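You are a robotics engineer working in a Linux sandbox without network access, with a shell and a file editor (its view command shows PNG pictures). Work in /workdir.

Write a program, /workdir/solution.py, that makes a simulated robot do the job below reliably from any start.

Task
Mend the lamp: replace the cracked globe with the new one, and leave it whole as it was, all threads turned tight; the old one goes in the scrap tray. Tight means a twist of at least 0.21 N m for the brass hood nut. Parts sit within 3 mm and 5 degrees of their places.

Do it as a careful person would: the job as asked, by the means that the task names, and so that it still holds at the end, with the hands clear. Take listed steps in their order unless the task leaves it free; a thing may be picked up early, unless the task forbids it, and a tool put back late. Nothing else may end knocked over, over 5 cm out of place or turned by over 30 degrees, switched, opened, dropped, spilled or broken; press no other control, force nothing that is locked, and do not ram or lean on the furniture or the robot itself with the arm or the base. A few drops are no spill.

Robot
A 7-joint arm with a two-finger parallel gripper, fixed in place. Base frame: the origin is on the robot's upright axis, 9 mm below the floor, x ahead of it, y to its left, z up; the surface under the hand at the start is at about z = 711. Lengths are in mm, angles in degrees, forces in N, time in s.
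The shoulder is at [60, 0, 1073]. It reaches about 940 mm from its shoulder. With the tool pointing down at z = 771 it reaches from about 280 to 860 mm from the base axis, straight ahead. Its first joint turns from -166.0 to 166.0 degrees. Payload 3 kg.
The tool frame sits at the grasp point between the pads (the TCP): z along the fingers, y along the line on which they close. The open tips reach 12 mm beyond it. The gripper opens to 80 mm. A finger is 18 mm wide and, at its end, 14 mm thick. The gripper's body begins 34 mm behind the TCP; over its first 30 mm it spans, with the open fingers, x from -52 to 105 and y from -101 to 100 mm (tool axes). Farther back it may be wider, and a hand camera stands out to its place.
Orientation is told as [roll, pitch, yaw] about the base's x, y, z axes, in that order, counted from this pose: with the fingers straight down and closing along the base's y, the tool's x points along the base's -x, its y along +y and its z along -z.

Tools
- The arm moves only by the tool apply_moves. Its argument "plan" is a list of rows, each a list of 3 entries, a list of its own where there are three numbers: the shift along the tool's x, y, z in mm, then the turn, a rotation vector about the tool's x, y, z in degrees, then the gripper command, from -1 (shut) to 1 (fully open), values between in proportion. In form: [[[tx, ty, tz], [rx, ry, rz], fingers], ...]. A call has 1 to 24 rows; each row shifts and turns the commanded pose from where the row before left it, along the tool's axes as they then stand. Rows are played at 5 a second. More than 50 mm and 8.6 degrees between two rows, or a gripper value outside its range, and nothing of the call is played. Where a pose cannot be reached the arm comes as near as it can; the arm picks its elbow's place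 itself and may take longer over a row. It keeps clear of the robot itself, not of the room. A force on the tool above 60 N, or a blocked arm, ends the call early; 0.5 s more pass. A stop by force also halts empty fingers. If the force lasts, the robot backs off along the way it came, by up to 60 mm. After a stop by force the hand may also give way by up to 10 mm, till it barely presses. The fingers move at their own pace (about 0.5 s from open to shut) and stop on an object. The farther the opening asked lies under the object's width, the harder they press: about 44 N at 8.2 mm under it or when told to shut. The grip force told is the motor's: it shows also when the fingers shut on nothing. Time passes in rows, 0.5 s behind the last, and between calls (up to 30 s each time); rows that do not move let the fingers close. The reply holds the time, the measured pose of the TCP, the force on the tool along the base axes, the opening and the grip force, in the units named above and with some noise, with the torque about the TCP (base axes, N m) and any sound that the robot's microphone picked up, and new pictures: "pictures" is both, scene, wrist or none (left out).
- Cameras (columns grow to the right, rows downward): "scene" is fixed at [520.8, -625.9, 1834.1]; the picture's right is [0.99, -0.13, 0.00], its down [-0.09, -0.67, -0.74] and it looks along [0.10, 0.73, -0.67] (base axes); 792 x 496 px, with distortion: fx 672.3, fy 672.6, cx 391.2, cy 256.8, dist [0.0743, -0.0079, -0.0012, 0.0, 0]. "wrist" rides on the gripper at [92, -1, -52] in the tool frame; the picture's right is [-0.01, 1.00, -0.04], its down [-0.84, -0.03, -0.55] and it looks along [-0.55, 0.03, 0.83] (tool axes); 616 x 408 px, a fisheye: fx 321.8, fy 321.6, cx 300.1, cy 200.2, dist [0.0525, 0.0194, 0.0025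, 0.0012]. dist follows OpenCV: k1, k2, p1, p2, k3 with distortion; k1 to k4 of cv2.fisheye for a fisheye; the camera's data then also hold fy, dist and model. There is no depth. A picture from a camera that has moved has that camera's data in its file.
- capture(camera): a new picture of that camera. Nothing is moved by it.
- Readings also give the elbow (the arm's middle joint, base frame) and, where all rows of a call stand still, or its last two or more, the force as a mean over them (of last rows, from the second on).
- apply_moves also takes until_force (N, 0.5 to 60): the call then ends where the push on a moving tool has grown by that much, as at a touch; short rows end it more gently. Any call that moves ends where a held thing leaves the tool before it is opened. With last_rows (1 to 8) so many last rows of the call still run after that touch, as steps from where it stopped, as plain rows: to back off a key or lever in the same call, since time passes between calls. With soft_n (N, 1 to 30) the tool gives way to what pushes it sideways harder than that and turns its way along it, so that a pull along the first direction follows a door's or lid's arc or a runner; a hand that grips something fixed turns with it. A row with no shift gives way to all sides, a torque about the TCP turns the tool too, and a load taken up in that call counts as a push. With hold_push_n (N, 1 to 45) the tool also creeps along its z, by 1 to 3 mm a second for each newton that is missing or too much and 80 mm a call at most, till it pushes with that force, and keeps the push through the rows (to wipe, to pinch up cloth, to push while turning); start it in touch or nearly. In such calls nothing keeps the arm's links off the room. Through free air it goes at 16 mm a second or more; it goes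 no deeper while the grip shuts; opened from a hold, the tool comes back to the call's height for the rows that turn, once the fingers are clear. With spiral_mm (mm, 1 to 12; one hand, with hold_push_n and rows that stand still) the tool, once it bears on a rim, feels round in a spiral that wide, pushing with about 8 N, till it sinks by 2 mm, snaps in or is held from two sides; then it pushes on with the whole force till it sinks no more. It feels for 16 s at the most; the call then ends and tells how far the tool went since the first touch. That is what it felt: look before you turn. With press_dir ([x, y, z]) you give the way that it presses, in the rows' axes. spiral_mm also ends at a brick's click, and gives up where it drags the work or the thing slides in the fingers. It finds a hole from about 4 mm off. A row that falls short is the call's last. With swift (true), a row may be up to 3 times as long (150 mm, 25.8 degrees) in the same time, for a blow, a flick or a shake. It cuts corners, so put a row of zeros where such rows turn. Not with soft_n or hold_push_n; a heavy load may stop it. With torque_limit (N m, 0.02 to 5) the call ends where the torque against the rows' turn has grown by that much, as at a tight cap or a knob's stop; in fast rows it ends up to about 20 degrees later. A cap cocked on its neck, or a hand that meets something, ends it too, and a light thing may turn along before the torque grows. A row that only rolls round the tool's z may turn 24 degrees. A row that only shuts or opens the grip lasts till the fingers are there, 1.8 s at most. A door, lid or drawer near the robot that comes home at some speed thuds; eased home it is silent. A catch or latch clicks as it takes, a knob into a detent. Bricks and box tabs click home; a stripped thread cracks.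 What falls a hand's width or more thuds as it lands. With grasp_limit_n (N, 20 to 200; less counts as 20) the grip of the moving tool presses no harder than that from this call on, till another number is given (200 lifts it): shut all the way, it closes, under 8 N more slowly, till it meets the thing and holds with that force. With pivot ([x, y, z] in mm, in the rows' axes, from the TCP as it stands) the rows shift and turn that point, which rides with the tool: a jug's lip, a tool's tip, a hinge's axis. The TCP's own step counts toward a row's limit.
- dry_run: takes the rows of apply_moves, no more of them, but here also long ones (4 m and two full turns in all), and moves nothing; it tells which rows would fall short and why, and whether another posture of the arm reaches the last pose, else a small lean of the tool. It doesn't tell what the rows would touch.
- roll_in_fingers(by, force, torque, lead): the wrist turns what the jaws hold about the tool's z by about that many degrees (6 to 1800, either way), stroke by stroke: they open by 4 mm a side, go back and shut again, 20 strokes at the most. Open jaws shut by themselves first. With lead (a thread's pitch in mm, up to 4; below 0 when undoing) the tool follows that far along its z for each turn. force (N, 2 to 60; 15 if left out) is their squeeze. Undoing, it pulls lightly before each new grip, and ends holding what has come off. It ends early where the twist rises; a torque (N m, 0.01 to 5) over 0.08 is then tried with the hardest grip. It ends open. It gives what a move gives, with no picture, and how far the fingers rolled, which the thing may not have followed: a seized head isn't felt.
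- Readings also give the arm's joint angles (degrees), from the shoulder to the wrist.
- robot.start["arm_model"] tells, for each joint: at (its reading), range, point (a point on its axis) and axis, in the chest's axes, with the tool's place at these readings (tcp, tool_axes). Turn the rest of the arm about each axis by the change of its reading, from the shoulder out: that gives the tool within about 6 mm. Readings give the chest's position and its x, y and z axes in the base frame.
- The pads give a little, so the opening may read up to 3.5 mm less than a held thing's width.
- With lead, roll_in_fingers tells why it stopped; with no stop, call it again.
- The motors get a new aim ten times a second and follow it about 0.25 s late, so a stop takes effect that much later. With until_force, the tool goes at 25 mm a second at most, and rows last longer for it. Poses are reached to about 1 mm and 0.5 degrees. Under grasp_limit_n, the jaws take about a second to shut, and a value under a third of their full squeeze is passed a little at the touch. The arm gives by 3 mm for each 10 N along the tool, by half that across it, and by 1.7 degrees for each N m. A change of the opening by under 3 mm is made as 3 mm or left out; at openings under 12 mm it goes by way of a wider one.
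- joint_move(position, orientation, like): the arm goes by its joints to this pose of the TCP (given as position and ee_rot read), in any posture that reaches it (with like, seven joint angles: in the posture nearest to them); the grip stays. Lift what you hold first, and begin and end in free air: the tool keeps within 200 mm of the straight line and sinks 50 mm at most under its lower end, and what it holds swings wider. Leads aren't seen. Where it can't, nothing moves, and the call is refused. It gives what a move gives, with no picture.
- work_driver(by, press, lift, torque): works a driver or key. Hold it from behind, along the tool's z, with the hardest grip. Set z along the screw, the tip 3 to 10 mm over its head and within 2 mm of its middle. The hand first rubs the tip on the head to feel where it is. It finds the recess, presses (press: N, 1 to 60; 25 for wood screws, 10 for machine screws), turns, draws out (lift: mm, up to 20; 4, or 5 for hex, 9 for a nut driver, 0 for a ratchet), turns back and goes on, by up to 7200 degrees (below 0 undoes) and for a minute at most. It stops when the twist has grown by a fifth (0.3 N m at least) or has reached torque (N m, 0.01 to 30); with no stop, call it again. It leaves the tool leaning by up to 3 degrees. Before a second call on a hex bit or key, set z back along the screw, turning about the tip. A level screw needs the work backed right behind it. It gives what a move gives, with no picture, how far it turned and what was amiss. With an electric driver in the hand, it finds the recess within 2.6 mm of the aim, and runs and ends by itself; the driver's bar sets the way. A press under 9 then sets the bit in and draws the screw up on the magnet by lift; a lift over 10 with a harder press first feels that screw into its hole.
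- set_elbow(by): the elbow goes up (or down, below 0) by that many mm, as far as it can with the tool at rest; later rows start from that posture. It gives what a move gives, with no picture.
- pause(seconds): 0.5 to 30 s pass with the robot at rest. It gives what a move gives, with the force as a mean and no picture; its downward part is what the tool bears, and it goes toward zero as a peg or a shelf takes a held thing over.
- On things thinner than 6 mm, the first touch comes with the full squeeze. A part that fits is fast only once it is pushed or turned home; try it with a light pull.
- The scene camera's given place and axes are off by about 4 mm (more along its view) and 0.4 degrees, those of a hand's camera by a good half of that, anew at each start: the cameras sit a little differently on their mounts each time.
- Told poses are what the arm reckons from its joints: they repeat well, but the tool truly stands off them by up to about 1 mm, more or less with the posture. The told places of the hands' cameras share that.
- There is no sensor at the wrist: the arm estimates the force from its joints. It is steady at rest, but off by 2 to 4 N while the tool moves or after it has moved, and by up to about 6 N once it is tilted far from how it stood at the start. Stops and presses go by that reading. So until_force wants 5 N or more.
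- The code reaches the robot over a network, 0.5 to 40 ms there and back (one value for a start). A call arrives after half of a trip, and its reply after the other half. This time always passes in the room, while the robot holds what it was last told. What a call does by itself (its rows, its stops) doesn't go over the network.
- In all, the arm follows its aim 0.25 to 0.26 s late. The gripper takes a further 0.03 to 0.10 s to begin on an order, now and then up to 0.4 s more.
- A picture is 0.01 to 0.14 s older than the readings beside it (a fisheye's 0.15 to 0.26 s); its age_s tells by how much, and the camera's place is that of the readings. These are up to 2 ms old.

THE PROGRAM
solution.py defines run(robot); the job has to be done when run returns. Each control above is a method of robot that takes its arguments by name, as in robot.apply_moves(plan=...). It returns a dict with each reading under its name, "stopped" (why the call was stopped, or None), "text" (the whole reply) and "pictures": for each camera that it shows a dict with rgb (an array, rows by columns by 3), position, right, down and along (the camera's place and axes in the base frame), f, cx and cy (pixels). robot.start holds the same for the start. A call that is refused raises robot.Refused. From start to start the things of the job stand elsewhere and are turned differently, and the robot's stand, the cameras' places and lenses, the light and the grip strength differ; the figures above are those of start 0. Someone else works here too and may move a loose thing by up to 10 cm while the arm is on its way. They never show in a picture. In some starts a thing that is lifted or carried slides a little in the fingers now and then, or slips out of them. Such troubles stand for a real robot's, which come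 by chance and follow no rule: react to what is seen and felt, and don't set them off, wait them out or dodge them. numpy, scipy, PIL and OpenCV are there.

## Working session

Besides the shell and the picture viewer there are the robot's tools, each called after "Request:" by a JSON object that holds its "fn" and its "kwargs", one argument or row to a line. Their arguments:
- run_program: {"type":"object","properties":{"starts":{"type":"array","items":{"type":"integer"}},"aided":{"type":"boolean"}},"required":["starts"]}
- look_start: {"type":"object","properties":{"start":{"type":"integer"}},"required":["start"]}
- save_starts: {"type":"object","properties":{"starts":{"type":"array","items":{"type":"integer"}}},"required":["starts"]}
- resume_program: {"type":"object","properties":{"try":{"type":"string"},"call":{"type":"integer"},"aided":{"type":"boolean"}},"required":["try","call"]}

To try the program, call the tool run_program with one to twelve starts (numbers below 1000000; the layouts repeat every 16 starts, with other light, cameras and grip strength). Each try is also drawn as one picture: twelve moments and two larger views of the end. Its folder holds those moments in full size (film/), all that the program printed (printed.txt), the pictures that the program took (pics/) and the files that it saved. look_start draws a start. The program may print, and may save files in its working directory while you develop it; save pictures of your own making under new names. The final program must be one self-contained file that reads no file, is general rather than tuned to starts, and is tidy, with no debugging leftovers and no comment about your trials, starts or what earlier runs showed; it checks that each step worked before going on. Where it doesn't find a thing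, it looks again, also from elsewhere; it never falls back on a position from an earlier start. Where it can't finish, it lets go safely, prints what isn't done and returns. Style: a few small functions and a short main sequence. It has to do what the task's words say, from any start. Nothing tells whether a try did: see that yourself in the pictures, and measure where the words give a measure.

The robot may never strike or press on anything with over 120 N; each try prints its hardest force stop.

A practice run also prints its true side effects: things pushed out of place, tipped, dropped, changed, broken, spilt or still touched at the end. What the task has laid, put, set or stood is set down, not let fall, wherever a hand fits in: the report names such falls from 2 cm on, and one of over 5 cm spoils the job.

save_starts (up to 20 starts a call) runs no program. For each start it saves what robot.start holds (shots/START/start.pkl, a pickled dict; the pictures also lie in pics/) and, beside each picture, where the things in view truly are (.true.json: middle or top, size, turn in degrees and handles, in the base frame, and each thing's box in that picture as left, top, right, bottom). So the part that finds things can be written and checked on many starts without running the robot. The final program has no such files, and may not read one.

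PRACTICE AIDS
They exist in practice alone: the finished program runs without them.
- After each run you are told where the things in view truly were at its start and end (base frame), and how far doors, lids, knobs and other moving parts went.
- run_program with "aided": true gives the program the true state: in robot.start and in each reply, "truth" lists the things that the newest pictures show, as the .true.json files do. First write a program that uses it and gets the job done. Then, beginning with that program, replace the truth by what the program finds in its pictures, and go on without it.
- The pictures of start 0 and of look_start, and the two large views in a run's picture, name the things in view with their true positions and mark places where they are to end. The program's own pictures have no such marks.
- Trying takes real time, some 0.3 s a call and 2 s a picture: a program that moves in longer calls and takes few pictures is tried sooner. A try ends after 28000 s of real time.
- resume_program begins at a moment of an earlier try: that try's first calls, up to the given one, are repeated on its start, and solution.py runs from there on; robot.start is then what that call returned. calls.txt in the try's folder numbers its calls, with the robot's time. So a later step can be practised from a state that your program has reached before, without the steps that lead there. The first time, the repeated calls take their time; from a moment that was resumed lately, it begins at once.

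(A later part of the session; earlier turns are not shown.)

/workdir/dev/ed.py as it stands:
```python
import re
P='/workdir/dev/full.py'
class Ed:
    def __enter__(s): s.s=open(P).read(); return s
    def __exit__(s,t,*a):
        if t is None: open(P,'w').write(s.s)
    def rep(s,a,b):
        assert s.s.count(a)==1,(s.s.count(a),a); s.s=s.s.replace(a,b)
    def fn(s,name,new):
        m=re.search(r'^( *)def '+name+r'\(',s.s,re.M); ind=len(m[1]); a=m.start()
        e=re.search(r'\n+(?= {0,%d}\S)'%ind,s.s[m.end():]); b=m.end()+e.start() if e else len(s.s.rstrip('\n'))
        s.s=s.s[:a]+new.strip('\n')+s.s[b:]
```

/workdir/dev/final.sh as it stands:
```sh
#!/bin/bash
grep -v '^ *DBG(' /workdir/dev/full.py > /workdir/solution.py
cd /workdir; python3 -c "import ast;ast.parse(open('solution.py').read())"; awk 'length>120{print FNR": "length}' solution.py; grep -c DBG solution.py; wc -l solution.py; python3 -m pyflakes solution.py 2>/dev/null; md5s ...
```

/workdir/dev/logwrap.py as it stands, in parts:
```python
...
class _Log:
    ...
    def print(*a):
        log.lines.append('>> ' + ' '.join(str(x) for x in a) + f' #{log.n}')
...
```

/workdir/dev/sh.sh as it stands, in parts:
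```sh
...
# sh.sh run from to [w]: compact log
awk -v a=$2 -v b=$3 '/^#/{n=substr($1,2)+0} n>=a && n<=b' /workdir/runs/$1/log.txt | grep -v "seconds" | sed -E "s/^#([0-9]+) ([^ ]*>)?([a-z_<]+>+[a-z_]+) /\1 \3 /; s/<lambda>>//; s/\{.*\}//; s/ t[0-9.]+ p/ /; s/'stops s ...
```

```bash
cd /workdir/dev; for r in 039_start202 039_start186; do grep "screw_on \|screw_on>regrip_nut " ../runs/$r/log.txt | head -40 | sed -E 's/<lambda>>//; s/ t[0-9.]+ p/ /; s/, /,/g; s/\|brass hood nut//; s/ Tz[-0-9.]*//' | cut -c1-170 | awk 'NR%3!=1' | tail -14; echo; done
```

```text
#440 screw_on>regrip_nut  [539.2,633.5,891.5] [0.1,-0.1,-166.8] F[-0.7,-0.3,0.7] w38.3/0.0  q[40,64,27,46,-25,72,-132]
#442 screw_on  [538.1,634.8,891.9] [0.1,-0.2,-7.9] F[-1.1,4.9,0.2] w21.4/16.5   ([538,635,883],49,0) q[53,61,0,48,0,69,60]
#445 screw_on>regrip_nut  [539.3,634.0,891.9] [0.1,0.2,-166.9] F[-2.8,1.3,0.2] w38.5/0.1  q[40,64,26,47,-25,72,-132]
#447 screw_on  [538.3,634.8,891.6] [0.1,0.1,-7.6] F[-1.2,3.3,-1.1] w21.4/16.6   ([538,635,883],-151,0) q[53,61,0,48,0,70,60]
#450 screw_on>regrip_nut  [539.8,633.3,891.3] [-0.2,0.2,-167.0] F[-1.0,-0.6,0.3] w38.5/0.1  q[40,64,26,48,-25,71,-132]
#452 screw_on  [538.2,634.9,890.9] [0.0,-0.1,-7.6] F[-3.9,0.2,0.2] w21.1/16.1   ([538,635,882],9,0) q[53,61,0,48,0,70,60]
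#455 screw_on>regrip_nut  [538.3,634.1,889.9] [-0.1,0.1,-167.0] F[-1.3,0.5,-2.6] w39.1/0.1  q[40,64,26,47,-25,72,-132]
#457 screw_on  [538.4,635.0,889.8] [-0.1,0.0,-7.6] F[-4.6,1.2,-0.1] w21.8/17.6   ([538,635,882],169,0) q[53,62,0,47,0,70,60]
#460 screw_on>regrip_nut  [539.4,634.1,889.1] [0.2,0.0,-166.9] F[-0.6,1.6,-0.5] w38.9/0.0  q[41,65,26,46,-24,72,-132]
#462 screw_on  [538.6,634.9,888.7] [0.0,-0.2,-7.3] F[-1.5,6.3,-0.1] w21.4/18.5   ([538,635,882],3,0) q[53,61,0,48,0,69,60]
#465 screw_on>regrip_nut  [539.5,634.0,889.4] [0.0,0.4,-167.0] F[-0.4,1.4,-0.3] w38.3/0.0  q[40,64,26,48,-25,71,-132]
#467 screw_on  [538.8,634.8,888.8] [0.1,0.0,-7.3] F[-3.0,4.2,-1.1] w21.8/18.3   ([538,635,882],1,0) q[53,61,0,48,0,70,60]
#470 screw_on>regrip_nut  [539.4,634.1,888.9] [0.0,0.2,-167.1] F[-0.2,0.0,1.0] w38.5/0.0  q[40,64,26,47,-25,71,-132]
#472 screw_on  [538.9,634.8,889.0] [0.1,0.1,-7.2] F[-2.6,4.4,-0.7] w21.8/18.7  q[53,62,0,47,0,70,59]

#347 screw_on>regrip_nut  [539.5,635.8,891.2] [0.2,0.1,-166.9] F[0.7,-0.6,-1.1] w38.0/0.1  q[41,65,26,45,-24,73,-132]
#349 screw_on  [538.0,634.9,891.4] [0.1,0.1,-7.3] F[-2.1,-5.6,0.9] w21.8/18.2   ([538,635,883],-9,0) q[53,61,0,48,0,70,60]
#352 screw_on>regrip_nut  [538.9,635.4,890.2] [-0.1,0.2,-166.8] F[-1.0,-1.3,0.7] w38.7/0.1  q[41,64,26,46,-24,72,-132]
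#354 screw_on  [537.5,634.8,889.7] [0.0,0.0,-7.2] F[-4.4,-5.7,0.0] w20.7/18.6   ([538,635,883],152,0) q[53,61,0,48,0,70,60]
#357 screw_on>regrip_nut  [539.3,635.2,890.4] [0.1,0.2,-166.9] F[0.3,-0.3,0.2] w38.7/0.1  q[41,64,25,46,-24,72,-132]
#359 screw_on  [538.4,634.8,889.7] [-0.2,0.0,-7.1] F[-3.3,-6.0,-0.1] w21.6/17.9   ([538,635,882],-44,0) q[53,62,0,47,0,70,60]
#362 screw_on>regrip_nut  [538.7,635.5,889.3] [0.1,0.0,-166.7] F[1.2,-1.6,-0.2] w38.6/0.0  q[41,65,26,45,-24,73,-132]
#364 screw_on  [537.8,634.9,888.6] [-0.1,0.2,-7.0] F[-4.2,-7.5,-0.9] w21.4/17.7   ([538,635,882],116,0) q[53,62,0,47,0,70,59]
#367 screw_on>regrip_nut  [539.6,635.2,888.5] [0.1,0.1,-166.8] F[-0.4,1.3,-1.4] w38.4/0.1  q[41,65,26,46,-24,72,-132]
#369 screw_on  [539.8,634.7,888.2] [0.0,0.1,-7.3] F[1.3,-1.4,-0.2] w21.2/18.0   ([538,635,882],-36,0) q[53,62,0,47,0,70,60]
#372 screw_on>regrip_nut  [538.5,635.5,888.0] [0.1,0.1,-166.8] F[-0.9,0.9,0.6] w38.1/0.1  q[41,65,26,46,-24,72,-132]
#374 screw_on  [539.6,634.7,887.8] [-0.1,-0.1,-7.3] F[1.0,-4.7,-2.1] w21.3/17.0  q[53,62,0,47,0,70,60]
#377 screw_on>regrip_nut  [538.9,635.5,888.2] [0.1,0.3,-166.8] F[0.4,0.5,-3.1] w38.2/0.0  q[41,64,26,46,-24,72,-132]
#379 screw_on  [540.1,634.7,888.0] [-0.1,0.0,-7.5] F[0.5,-6.5,0.7] w21.3/16.6  q[53,62,0,46,0,70,60]
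```

```bash
cd /workdir/dev; grep -c "The nut bears" full.py; python3 - <<'EOF'
from ed import Ed
with Ed() as e:
    if "The nut bears" not in e.s:
        e.rep("""            if seated and twist >= enough:
""", """            if seated and twist >= enough:
                print(f"The nut bears a twist of {twist:.2f} N m.")
""")
EOF
./final.sh; diff final_v038.py ../solution.py
```

```text
0
0
916 solution.py
3028df4113f3b855a80a12414eddd4c1  solution.py
854a855
>                 print(f"The nut bears a twist of {twist:.2f} N m.")
```

Request:
{"fn": "run_program", "kwargs": {
  "starts": [212,213,214,215,1000,2345,31418,40011,77772,123453,500014,999999]
}}

```text
start 212: the program ran to its end; ended at 728 s after 502 calls; force stops 0; side effects: none; picture: runs/041_start212/film.png
truly, at the start (base frame, mm): new globe middle [755.0, 222.0, 793.0], turned 77.0 degrees; lamp hood middle [629.0, 418.0, 968.0], turned -50.0 degrees; brass hood nut middle [629.0, 418.0, 991.0], turned -50.0 degrees; cracked globe middle [629.0, 418.0, 923.0], turned -50.0 degrees; scrap tray top [434.0, 611.0, 759.0], turned -42.0 degrees
truly, at the end (base frame, mm): new globe middle [629.0, 419.0, 923.0], turned 98.0 degrees; lamp hood middle [630.0, 418.0, 968.0], turned -54.0 degrees; brass hood nut middle [629.0, 418.0, 991.0], turned -38.0 degrees; cracked globe middle [434.0, 614.0, 797.0], turned -28.0 degrees; scrap tray top [434.0, 611.0, 759.0], turned -42.0 degrees
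Trying the new globe again: it does not go down into its place.
The nut bears a twist of 0.48 N m.
The lamp is mended, and the cracked globe is in the scrap tray.

start 213: the program ran to its end; ended at 695 s after 465 calls; force stops 0; side effects: none; picture: runs/041_start213/film.png
truly, at the start (base frame, mm): new globe middle [798.0, 318.0, 858.0], turned -117.0 degrees; lamp hood middle [609.0, 478.0, 1031.0], turned -39.0 degrees; brass hood nut middle [609.0, 478.0, 1054.0], turned -39.0 degrees; cracked globe middle [609.0, 478.0, 986.0], turned -39.0 degrees; scrap tray top [341.0, 737.0, 824.0], turned -71.0 degrees
truly, at the end (base frame, mm): new globe middle [610.0, 478.0, 986.0], turned -96.0 degrees; lamp hood middle [609.0, 478.0, 1031.0], turned -37.0 degrees; brass hood nut middle [609.0, 478.0, 1054.0], turned 12.0 degrees; cracked globe middle [343.0, 744.0, 862.0], turned -11.0 degrees; scrap tray top [341.0, 737.0, 824.0], turned -71.0 degrees
The nut bears a twist of 0.46 N m.
The lamp is mended, and the cracked globe is in the scrap tray.

start 214: the program ran to its end; ended at 700 s after 469 calls; force stops 0; side effects: none; picture: runs/041_start214/film.png
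truly, at the start (base frame, mm): new globe middle [755.0, 238.0, 688.0], turned 147.0 degrees; lamp hood middle [662.0, 340.0, 838.0], turned -57.0 degrees; brass hood nut middle [662.0, 340.0, 857.0], turned -57.0 degrees; cracked globe middle [662.0, 340.0, 799.0], turned -57.0 degrees; scrap tray top [478.0, 604.0, 659.0], turned -65.0 degrees
truly, at the end (base frame, mm): new globe middle [663.0, 340.0, 799.0], turned 41.0 degrees; lamp hood middle [663.0, 340.0, 838.0], turned -72.0 degrees; brass hood nut middle [662.0, 340.0, 857.0], turned -63.0 degrees; cracked globe middle [483.0, 604.0, 692.0], turned -95.0 degrees; scrap tray top [478.0, 604.0, 659.0], turned -65.0 degrees
Trying the cracked globe again: it slipped out of the fingers.
Trying the new globe again: it slipped out of the fingers.
The nut bears a twist of 0.43 N m.
The lamp is mended, and the cracked globe is in the scrap tray.

start 215: the program ran to its end; ended at 661 s after 424 calls; force stops 0; side effects: none; picture: runs/041_start215/film.png
truly, at the start (base frame, mm): new globe middle [676.0, -427.0, 770.0], turned 75.0 degrees; lamp hood middle [726.0, -232.0, 929.0], turned -96.0 degrees; brass hood nut middle [726.0, -232.0, 950.0], turned -96.0 degrees; cracked globe middle [726.0, -232.0, 888.0], turned -96.0 degrees; scrap tray top [671.0, 95.0, 740.0], turned -127.0 degrees
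truly, at the end (base frame, mm): new globe middle [725.0, -232.0, 888.0], turned 85.0 degrees; lamp hood middle [726.0, -232.0, 929.0], turned -95.0 degrees; brass hood nut middle [726.0, -232.0, 950.0], turned 19.0 degrees; cracked globe middle [675.0, 101.0, 774.0], turned -68.0 degrees; scrap tray top [671.0, 95.0, 740.0], turned -127.0 degrees; leaflet middle [961.0, -402.0, 857.0], turned -85.0 degrees
The nut bears a twist of 0.43 N m.
The lamp is mended, and the cracked globe is in the scrap tray.

start 1000: the program ran to its end; ended at 617 s after 391 calls; force stops 0; side effects: none; picture: runs/041_start1000/film.png
truly, at the start (base frame, mm): new globe middle [476.0, 528.0, 683.0], turned -24.0 degrees; lamp hood middle [384.0, 376.0, 849.0], turned -44.0 degrees; brass hood nut middle [384.0, 376.0, 871.0], turned -44.0 degrees; cracked globe middle [384.0, 376.0, 806.0], turned -44.0 degrees; scrap tray top [302.0, 611.0, 651.0], turned -73.0 degrees
truly, at the end (base frame, mm): new globe middle [384.0, 376.0, 806.0], turned 5.0 degrees; lamp hood middle [384.0, 376.0, 849.0], turned -40.0 degrees; brass hood nut middle [384.0, 376.0, 871.0], turned 87.0 degrees; cracked globe middle [307.0, 614.0, 687.0], turned -25.0 degrees; scrap tray top [302.0, 611.0, 651.0], turned -73.0 degrees
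The nut bears a twist of 0.42 N m.
The lamp is mended, and the cracked globe is in the scrap tray.

start 2345: the program ran to its end; ended at 655 s after 427 calls; force stops 0; side effects: none; picture: runs/041_start2345/film.png
truly, at the start (base frame, mm): new globe middle [668.0, 351.0, 755.0], turned -166.0 degrees; lamp hood middle [588.0, 468.0, 930.0], turned -42.0 degrees; brass hood nut middle [588.0, 468.0, 953.0], turned -42.0 degrees; cracked globe middle [588.0, 468.0, 884.0], turned -42.0 degrees; scrap tray top [477.0, 689.0, 721.0], turned -28.0 degrees
truly, at the end (base frame, mm): new globe middle [589.0, 469.0, 884.0], turned 115.0 degrees; lamp hood middle [589.0, 469.0, 930.0], turned -35.0 degrees; brass hood nut middle [588.0, 468.0, 953.0], turned -59.0 degrees; cracked globe middle [477.0, 689.0, 759.0], turned -24.0 degrees; scrap tray top [477.0, 689.0, 721.0], turned -28.0 degrees
The nut bears a twist of 0.42 N m.
The lamp is mended, and the cracked globe is in the scrap tray.

start 31418: the program ran to its end; ended at 785 s after 555 calls; force stops 0; side effects: none; picture: runs/041_start31418/film.png
truly, at the start (base frame, mm): new globe middle [578.0, 514.0, 713.0], turned -90.0 degrees; lamp hood middle [538.0, 635.0, 862.0], turned -39.0 degrees; brass hood nut middle [538.0, 635.0, 882.0], turned -39.0 degrees; cracked globe middle [538.0, 635.0, 823.0], turned -39.0 degrees; scrap tray top [320.0, 723.0, 684.0], turned 12.0 degrees
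truly, at the end (base frame, mm): new globe middle [538.0, 635.0, 823.0], turned -137.0 degrees; lamp hood middle [539.0, 635.0, 862.0], turned -40.0 degrees; brass hood nut middle [538.0, 635.0, 882.0], turned -28.0 degrees; cracked globe middle [320.0, 721.0, 716.0], turned -22.0 degrees; scrap tray top [320.0, 723.0, 684.0], turned 12.0 degrees; scrap tray middle [320.0, 723.0, 697.0], turned 12.0 degrees
The nut bears a twist of 0.39 N m.
The lamp is mended, and the cracked globe is in the scrap tray.

start 40011: the program ran to its end; ended at 784 s after 503 calls; force stops 0; side effects: none; picture: runs/041_start40011/film.png
truly, at the start (base frame, mm): new globe middle [614.0, 319.0, 703.0], turned -35.0 degrees; lamp hood middle [546.0, 565.0, 852.0], turned -38.0 degrees; brass hood nut middle [546.0, 565.0, 872.0], turned -38.0 degrees; cracked globe middle [546.0, 565.0, 813.0], turned -38.0 degrees; scrap tray top [343.0, 676.0, 674.0], turned -53.0 degrees
truly, at the end (base frame, mm): new globe middle [545.0, 565.0, 813.0], turned -16.0 degrees; lamp hood middle [545.0, 565.0, 852.0], turned -38.0 degrees; brass hood nut middle [546.0, 565.0, 872.0], turned -178.0 degrees; cracked globe middle [340.0, 676.0, 706.0], turned -12.0 degrees; scrap tray top [343.0, 676.0, 674.0], turned -53.0 degrees
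Trying the nut again: it slipped out of the fingers.
The nut bears a twist of 0.51 N m.
The lamp is mended, and the cracked globe is in the scrap tray.

start 77772: the program ran to its end; ended at 702 s after 487 calls; force stops 0; side effects: none; picture: runs/041_start77772/film.png
truly, at the start (base frame, mm): new globe middle [581.0, -157.0, 816.0], turned 88.0 degrees; lamp hood middle [713.0, -20.0, 999.0], turned -85.0 degrees; brass hood nut middle [713.0, -20.0, 1023.0], turned -85.0 degrees; cracked globe middle [713.0, -20.0, 952.0], turned -85.0 degrees; scrap tray top [694.0, 343.0, 781.0], turned -45.0 degrees
truly, at the end (base frame, mm): new globe middle [713.0, -20.0, 952.0], turned 96.0 degrees; lamp hood middle [713.0, -20.0, 999.0], turned -76.0 degrees; brass hood nut middle [713.0, -20.0, 1023.0], turned 69.0 degrees; cracked globe middle [701.0, 346.0, 821.0], turned -54.0 degrees; scrap tray top [694.0, 343.0, 781.0], turned -45.0 degrees
The nut bears a twist of 0.44 N m.
The lamp is mended, and the cracked globe is in the scrap tray.

start 123453: the program ran to its end; ended at 688 s after 461 calls; force stops 0; side effects: none; picture: runs/041_start123453/film.png
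truly, at the start (base frame, mm): new globe middle [573.0, 336.0, 868.0], turned -38.0 degrees; lamp hood middle [451.0, 445.0, 1053.0], turned -38.0 degrees; brass hood nut middle [451.0, 445.0, 1077.0], turned -38.0 degrees; cracked globe middle [451.0, 445.0, 1005.0], turned -38.0 degrees; scrap tray top [253.0, 523.0, 832.0], turned -76.0 degrees
truly, at the end (base frame, mm): new globe middle [451.0, 446.0, 1005.0], turned 11.0 degrees; lamp hood middle [451.0, 446.0, 1053.0], turned -19.0 degrees; brass hood nut middle [451.0, 445.0, 1077.0], turned 84.0 degrees; cracked globe middle [255.0, 527.0, 872.0], turned -17.0 degrees; scrap tray top [253.0, 523.0, 832.0], turned -76.0 degrees
The nut bears a twist of 0.43 N m.
The lamp is mended, and the cracked globe is in the scrap tray.

start 500014: the program ran to its end; ended at 815 s after 596 calls; force stops 0; side effects: none; picture: runs/041_start500014/film.png
truly, at the start (base frame, mm): new globe middle [319.0, -679.0, 837.0], turned 36.0 degrees; lamp hood middle [395.0, -557.0, 1012.0], turned -129.0 degrees; brass hood nut middle [395.0, -557.0, 1035.0], turned -129.0 degrees; cracked globe middle [395.0, -557.0, 966.0], turned -129.0 degrees; scrap tray top [595.0, -281.0, 803.0], turned -103.0 degrees
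truly, at the end (base frame, mm): new globe middle [395.0, -557.0, 966.0], turned 53.0 degrees; lamp hood middle [395.0, -557.0, 1012.0], turned -135.0 degrees; brass hood nut middle [395.0, -557.0, 1035.0], turned -56.0 degrees; cracked globe middle [598.0, -282.0, 841.0], turned -98.0 degrees; scrap tray top [595.0, -281.0, 803.0], turned -103.0 degrees
The nut bears a twist of 0.31 N m.
The lamp is mended, and the cracked globe is in the scrap tray.

start 999999: the program ran to its end; ended at 798 s after 528 calls; force stops 0; side effects: none; picture: runs/041_start999999/film.png
truly, at the start (base frame, mm): new globe middle [756.0, 266.0, 709.0], turned -14.0 degrees; lamp hood middle [685.0, 370.0, 880.0], turned -48.0 degrees; brass hood nut middle [685.0, 370.0, 902.0], turned -48.0 degrees; cracked globe middle [685.0, 370.0, 835.0], turned -48.0 degrees; scrap tray top [412.0, 465.0, 676.0], turned -57.0 degrees
truly, at the end (base frame, mm): new globe middle [686.0, 371.0, 835.0], turned -135.0 degrees; lamp hood middle [686.0, 370.0, 880.0], turned -11.0 degrees; brass hood nut middle [685.0, 370.0, 902.0], turned -36.0 degrees; cracked globe middle [412.0, 468.0, 713.0], turned -26.0 degrees; scrap tray top [412.0, 465.0, 676.0], turned -57.0 degrees
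Trying the new globe again: it slipped out of the fingers.
Trying the hood again: it slipped out of the fingers.
The nut bears a twist of 0.44 N m.
The lamp is mended, and the cracked globe is in the scrap tray.
```

Request:
{"fn": "run_program", "kwargs": {
  "starts": [3200,4801,6402,8003,16016,24001,36002,48003,640006,720010,800014,900015]
}}

```text
start 3200: the program ran to its end; ended at 607 s after 391 calls; force stops 0; side effects: none; picture: runs/042_start3200/film.png
truly, at the start (base frame, mm): new globe middle [641.0, 189.0, 747.0], turned -40.0 degrees; lamp hood middle [628.0, 452.0, 914.0], turned -79.0 degrees; brass hood nut middle [628.0, 452.0, 936.0], turned -79.0 degrees; cracked globe middle [628.0, 452.0, 871.0], turned -79.0 degrees; scrap tray top [525.0, 643.0, 715.0], turned -73.0 degrees
truly, at the end (base frame, mm): new globe middle [629.0, 452.0, 871.0], turned -21.0 degrees; lamp hood middle [628.0, 452.0, 914.0], turned -81.0 degrees; brass hood nut middle [628.0, 452.0, 936.0], turned 94.0 degrees; cracked globe middle [525.0, 648.0, 751.0], turned -63.0 degrees; scrap tray top [525.0, 643.0, 715.0], turned -74.0 degrees
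The nut bears a twist of 0.43 N m.
The lamp is mended, and the cracked globe is in the scrap tray.

start 4801: the program ran to its end; ended at 710 s after 501 calls; force stops 0; side effects: none; picture: runs/042_start4801/film.png
truly, at the start (base frame, mm): new globe middle [620.0, 170.0, 783.0], turned -15.0 degrees; lamp hood middle [630.0, 358.0, 939.0], turned -50.0 degrees; brass hood nut middle [630.0, 358.0, 960.0], turned -50.0 degrees; cracked globe middle [630.0, 358.0, 899.0], turned -50.0 degrees; scrap tray top [531.0, 660.0, 753.0], turned -18.0 degrees
truly, at the end (base frame, mm): new globe middle [631.0, 358.0, 899.0], turned -8.0 degrees; lamp hood middle [631.0, 358.0, 939.0], turned -45.0 degrees; brass hood nut middle [630.0, 358.0, 960.0], turned 53.0 degrees; cracked globe middle [529.0, 654.0, 787.0], turned -57.0 degrees; scrap tray top [531.0, 660.0, 753.0], turned -18.0 degrees
The nut bears a twist of 0.47 N m.
The lamp is mended, and the cracked globe is in the scrap tray.

start 6402: the program ran to its end; ended at 709 s after 511 calls; force stops 0; side effects: none; picture: runs/042_start6402/film.png
truly, at the start (base frame, mm): new globe middle [662.0, -168.0, 716.0], turned -168.0 degrees; lamp hood middle [644.0, -33.0, 872.0], turned -91.0 degrees; brass hood nut middle [644.0, -33.0, 892.0], turned -91.0 degrees; cracked globe middle [644.0, -33.0, 831.0], turned -91.0 degrees; scrap tray top [594.0, 156.0, 686.0], turned -53.0 degrees
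truly, at the end (base frame, mm): new globe middle [643.0, -33.0, 831.0], turned -131.0 degrees; lamp hood middle [644.0, -33.0, 872.0], turned -91.0 degrees; brass hood nut middle [644.0, -33.0, 892.0], turned 41.0 degrees; cracked globe middle [595.0, 157.0, 720.0], turned -101.0 degrees; scrap tray top [594.0, 156.0, 686.0], turned -53.0 degrees
The nut bears a twist of 0.38 N m.
The lamp is mended, and the cracked globe is in the scrap tray.

start 8003: the program ran to its end; ended at 643 s after 423 calls; force stops 0; side effects: none; picture: runs/042_start8003/film.png
truly, at the start (base frame, mm): new globe middle [717.0, 209.0, 745.0], turned 83.0 degrees; lamp hood middle [667.0, 340.0, 919.0], turned -48.0 degrees; brass hood nut middle [667.0, 340.0, 942.0], turned -48.0 degrees; cracked globe middle [667.0, 340.0, 874.0], turned -48.0 degrees; scrap tray top [420.0, 595.0, 712.0], turned -33.0 degrees
truly, at the end (base frame, mm): new globe middle [668.0, 341.0, 874.0], turned 82.0 degrees; lamp hood middle [668.0, 341.0, 919.0], turned -47.0 degrees; brass hood nut middle [667.0, 340.0, 942.0], turned 83.0 degrees; cracked globe middle [417.0, 598.0, 749.0], turned -18.0 degrees; scrap tray top [420.0, 595.0, 712.0], turned -33.0 degrees
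The nut bears a twist of 0.43 N m.
The lamp is mended, and the cracked globe is in the scrap tray.

start 16016: the program ran to its end; ended at 616 s after 392 calls; force stops 0; side effects: none; picture: runs/042_start16016/film.png
truly, at the start (base frame, mm): new globe middle [641.0, 189.0, 747.0], turned -40.0 degrees; lamp hood middle [628.0, 452.0, 914.0], turned -79.0 degrees; brass hood nut middle [628.0, 452.0, 936.0], turned -79.0 degrees; cracked globe middle [628.0, 452.0, 871.0], turned -79.0 degrees; scrap tray top [525.0, 643.0, 715.0], turned -73.0 degrees
truly, at the end (base frame, mm): new globe middle [628.0, 453.0, 871.0], turned -20.0 degrees; lamp hood middle [629.0, 452.0, 914.0], turned -79.0 degrees; brass hood nut middle [628.0, 452.0, 936.0], turned 89.0 degrees; cracked globe middle [523.0, 646.0, 751.0], turned -63.0 degrees; scrap tray top [525.0, 643.0, 715.0], turned -73.0 degrees
The nut bears a twist of 0.47 N m.
The lamp is mended, and the cracked globe is in the scrap tray.

start 24001: the program ran to its end; ended at 586 s after 395 calls; force stops 0; side effects: none; picture: runs/042_start24001/film.png
truly, at the start (base frame, mm): new globe middle [620.0, 170.0, 783.0], turned -15.0 degrees; lamp hood middle [630.0, 358.0, 939.0], turned -50.0 degrees; brass hood nut middle [630.0, 358.0, 960.0], turned -50.0 degrees; cracked globe middle [630.0, 358.0, 899.0], turned -50.0 degrees; scrap tray top [531.0, 660.0, 753.0], turned -18.0 degrees
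truly, at the end (base frame, mm): new globe middle [630.0, 359.0, 899.0], turned -22.0 degrees; lamp hood middle [631.0, 358.0, 939.0], turned -53.0 degrees; brass hood nut middle [630.0, 358.0, 960.0], turned 64.0 degrees; cracked globe middle [530.0, 666.0, 787.0], turned -57.0 degrees; scrap tray top [531.0, 660.0, 753.0], turned -18.0 degrees
The nut bears a twist of 0.44 N m.
The lamp is mended, and the cracked globe is in the scrap tray.

start 36002: the program ran to its end; ended at 649 s after 413 calls; force stops 0; side effects: none; picture: runs/042_start36002/film.png
truly, at the start (base frame, mm): new globe middle [662.0, -168.0, 716.0], turned -168.0 degrees; lamp hood middle [644.0, -33.0, 872.0], turned -91.0 degrees; brass hood nut middle [644.0, -33.0, 892.0], turned -91.0 degrees; cracked globe middle [644.0, -33.0, 831.0], turned -91.0 degrees; scrap tray top [594.0, 156.0, 686.0], turned -53.0 degrees; scrap tray middle [594.0, 156.0, 699.0], turned -53.0 degrees
truly, at the end (base frame, mm): new globe middle [644.0, -33.0, 831.0], turned -132.0 degrees; lamp hood middle [644.0, -33.0, 872.0], turned -92.0 degrees; brass hood nut middle [644.0, -33.0, 892.0], turned 62.0 degrees; cracked globe middle [596.0, 159.0, 720.0], turned -101.0 degrees; scrap tray top [594.0, 156.0, 686.0], turned -53.0 degrees; scrap tray middle [594.0, 156.0, 699.0], turned -53.0 degrees; leaflet middle [893.0, -215.0, 797.0], turned -85.0 degrees
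The nut bears a twist of 0.43 N m.
The lamp is mended, and the cracked globe is in the scrap tray.

start 48003: the program ran to its end; ended at 632 s after 400 calls; force stops 0; side effects: none; picture: runs/042_start48003/film.png
truly, at the start (base frame, mm): new globe middle [717.0, 209.0, 745.0], turned 83.0 degrees; lamp hood middle [667.0, 340.0, 919.0], turned -48.0 degrees; brass hood nut middle [667.0, 340.0, 942.0], turned -48.0 degrees; cracked globe middle [667.0, 340.0, 874.0], turned -48.0 degrees; scrap tray top [420.0, 595.0, 712.0], turned -33.0 degrees
truly, at the end (base frame, mm): new globe middle [668.0, 341.0, 874.0], turned 2.0 degrees; lamp hood middle [667.0, 341.0, 919.0], turned -49.0 degrees; brass hood nut middle [667.0, 340.0, 942.0], turned 83.0 degrees; cracked globe middle [419.0, 600.0, 749.0], turned -19.0 degrees; scrap tray top [420.0, 595.0, 712.0], turned -33.0 degrees
The nut bears a twist of 0.50 N m.
The lamp is mended, and the cracked globe is in the scrap tray.

start 640006: the program ran to its end; ended at 681 s after 491 calls; force stops 0; side effects: none; picture: runs/042_start640006/film.png
truly, at the start (base frame, mm): new globe middle [755.0, 238.0, 688.0], turned 147.0 degrees; lamp hood middle [662.0, 340.0, 838.0], turned -57.0 degrees; brass hood nut middle [662.0, 340.0, 857.0], turned -57.0 degrees; cracked globe middle [662.0, 340.0, 799.0], turned -57.0 degrees; scrap tray top [478.0, 604.0, 659.0], turned -65.0 degrees
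truly, at the end (base frame, mm): new globe middle [662.0, 340.0, 799.0], turned 66.0 degrees; lamp hood middle [662.0, 340.0, 838.0], turned -52.0 degrees; brass hood nut middle [662.0, 340.0, 857.0], turned -71.0 degrees; cracked globe middle [478.0, 614.0, 692.0], turned -29.0 degrees; scrap tray top [478.0, 604.0, 659.0], turned -65.0 degrees
The nut bears a twist of 0.43 N m.
The lamp is mended, and the cracked globe is in the scrap tray.

start 720010: the program ran to its end; ended at 669 s after 429 calls; force stops 0; side effects: none; picture: runs/042_start720010/film.png
truly, at the start (base frame, mm): new globe middle [578.0, 514.0, 713.0], turned -90.0 degrees; lamp hood middle [538.0, 635.0, 862.0], turned -39.0 degrees; brass hood nut middle [538.0, 635.0, 882.0], turned -39.0 degrees; cracked globe middle [538.0, 635.0, 823.0], turned -39.0 degrees; scrap tray top [320.0, 723.0, 684.0], turned 12.0 degrees
truly, at the end (base frame, mm): new globe middle [538.0, 635.0, 823.0], turned -137.0 degrees; lamp hood middle [538.0, 635.0, 862.0], turned -39.0 degrees; brass hood nut middle [538.0, 635.0, 882.0], turned -28.0 degrees; cracked globe middle [320.0, 732.0, 716.0], turned -26.0 degrees; scrap tray top [320.0, 723.0, 684.0], turned 12.0 degrees
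The nut bears a twist of 0.47 N m.
The lamp is mended, and the cracked globe is in the scrap tray.

start 800014: the program ran to its end; ended at 726 s after 458 calls; force stops 0; side effects: none; picture: runs/042_start800014/film.png
truly, at the start (base frame, mm): new globe middle [319.0, -679.0, 837.0], turned 36.0 degrees; lamp hood middle [395.0, -557.0, 1012.0], turned -129.0 degrees; brass hood nut middle [395.0, -557.0, 1035.0], turned -129.0 degrees; cracked globe middle [395.0, -557.0, 966.0], turned -129.0 degrees; scrap tray top [595.0, -281.0, 803.0], turned -103.0 degrees
truly, at the end (base frame, mm): new globe middle [396.0, -557.0, 966.0], turned 58.0 degrees; lamp hood middle [395.0, -557.0, 1012.0], turned -137.0 degrees; brass hood nut middle [395.0, -557.0, 1035.0], turned -56.0 degrees; cracked globe middle [605.0, -281.0, 841.0], turned -97.0 degrees; scrap tray top [595.0, -281.0, 803.0], turned -103.0 degrees
The nut bears a twist of 0.51 N m.
The lamp is mended, and the cracked globe is in the scrap tray.

start 900015: the program ran to its end; ended at 635 s after 399 calls; force stops 0; side effects: none; picture: runs/042_start900015/film.png
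truly, at the start (base frame, mm): new globe middle [756.0, 266.0, 709.0], turned -14.0 degrees; lamp hood middle [685.0, 370.0, 880.0], turned -48.0 degrees; brass hood nut middle [685.0, 370.0, 902.0], turned -48.0 degrees; cracked globe middle [685.0, 370.0, 835.0], turned -48.0 degrees; scrap tray top [412.0, 465.0, 676.0], turned -57.0 degrees
truly, at the end (base frame, mm): new globe middle [685.0, 370.0, 835.0], turned -103.0 degrees; lamp hood middle [686.0, 370.0, 880.0], turned -45.0 degrees; brass hood nut middle [685.0, 370.0, 902.0], turned -53.0 degrees; cracked globe middle [414.0, 470.0, 713.0], turned -25.0 degrees; scrap tray top [412.0, 465.0, 676.0], turned -57.0 degrees
The nut bears a twist of 0.53 N m.
The lamp is mended, and the cracked globe is in the scrap tray.
```

View /workdir/runs/041_start999999/film.png

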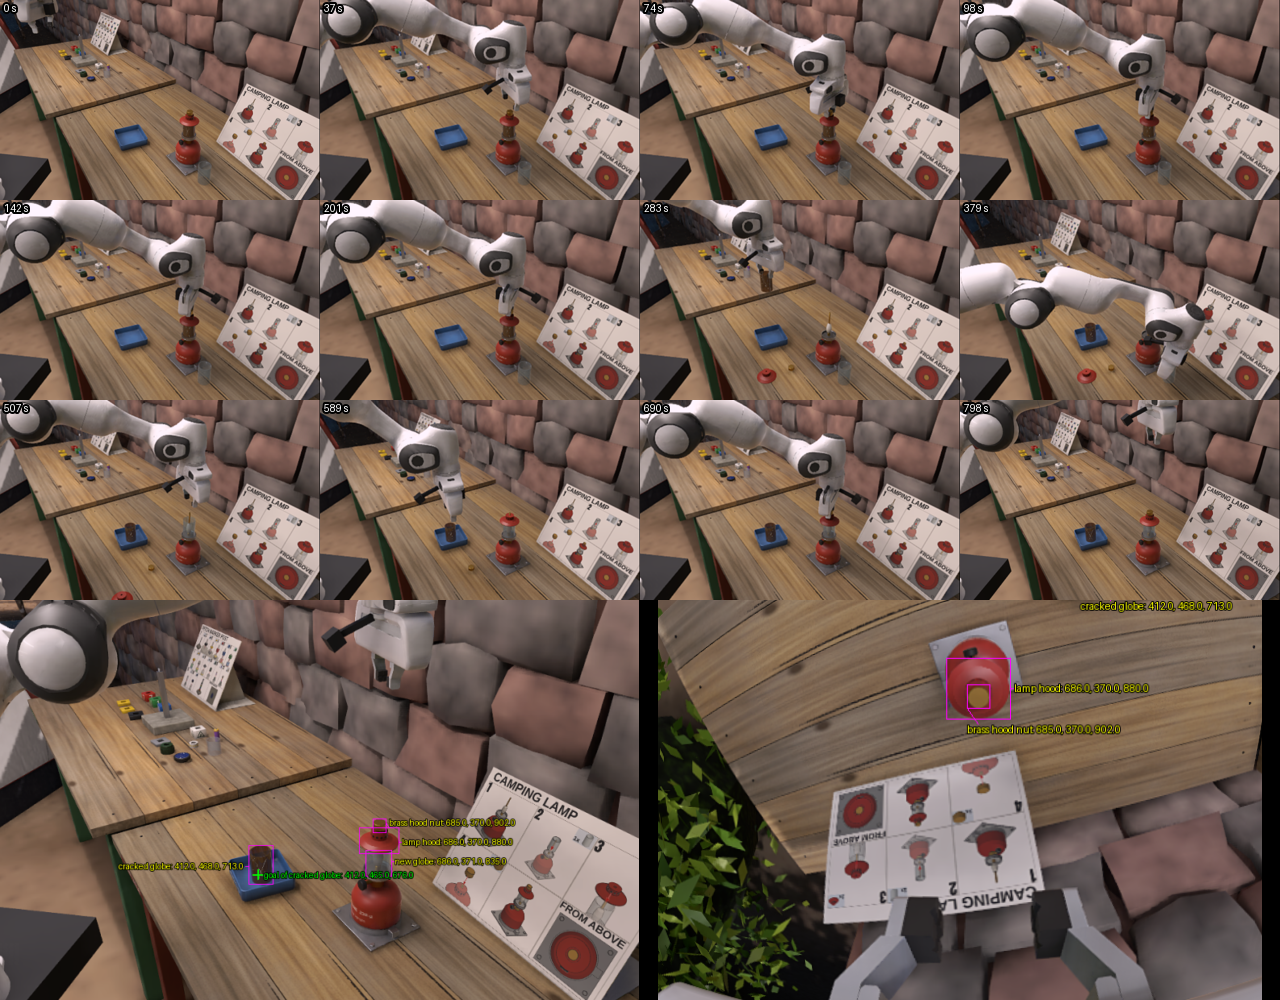

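```bash
cd /workdir; md5sum solution.py runs/042_start3200/solution.py; grep -c "DBG\|truth\|open(\|pickle" solution.py; cat runs/04[12]_*/printed.txt | grep -v "mended" | sort | uniq -c; tail -22 solution.py
```

```text
3028df4113f3b855a80a12414eddd4c1  solution.py
3028df4113f3b855a80a12414eddd4c1  runs/042_start3200/solution.py
0
      1 The nut bears a twist of 0.31 N m.
      1 The nut bears a twist of 0.38 N m.
      1 The nut bears a twist of 0.39 N m.
      2 The nut bears a twist of 0.42 N m.
      7 The nut bears a twist of 0.43 N m.
      3 The nut bears a twist of 0.44 N m.
      1 The nut bears a twist of 0.46 N m.
      3 The nut bears a twist of 0.47 N m.
      1 The nut bears a twist of 0.48 N m.
      1 The nut bears a twist of 0.50 N m.
      2 The nut bears a twist of 0.51 N m.
      1 The nut bears a twist of 0.53 N m.
      1 Trying the cracked globe again: it slipped out of the fingers.
      1 Trying the hood again: it slipped out of the fingers.
      1 Trying the new globe again: it does not go down into its place.
      2 Trying the new globe again: it slipped out of the fingers.
      1 Trying the nut again: it slipped out of the fingers.
            arm.grip(min(80, arm.reading["grip_width"] + 20))
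            arm.move(at(arm.aim, self.home[2]))


def run(robot):
    job = Job(robot)
    steps = [("find the lamp", job.find_lamp),
             ("take off the nut", lambda: job.bring(job.nut, job.park)),
             ("take off the hood", lambda: job.bring(job.hood, job.park)),
             ("scrap the cracked globe", lambda: job.discard(job.old)),
             ("fit the new globe", lambda: job.bring(job.new, job.seat)),
             ("put the hood back", lambda: job.bring(job.hood, job.seat)),
             ("screw the nut tight", lambda: job.bring(job.nut, job.screw_on))]
    for index, (name, step) in enumerate(steps):
        try:
            step()
        except (Mishap, Stuck, robot.Refused) as reason:
            print(f"Stopped, because {reason}. Not done: {', '.join(name for name, _ in steps[index:])}.")
            break
    else:
        print("The lamp is mended, and the cracked globe is in the scrap tray.")
    job.stand_back()
```

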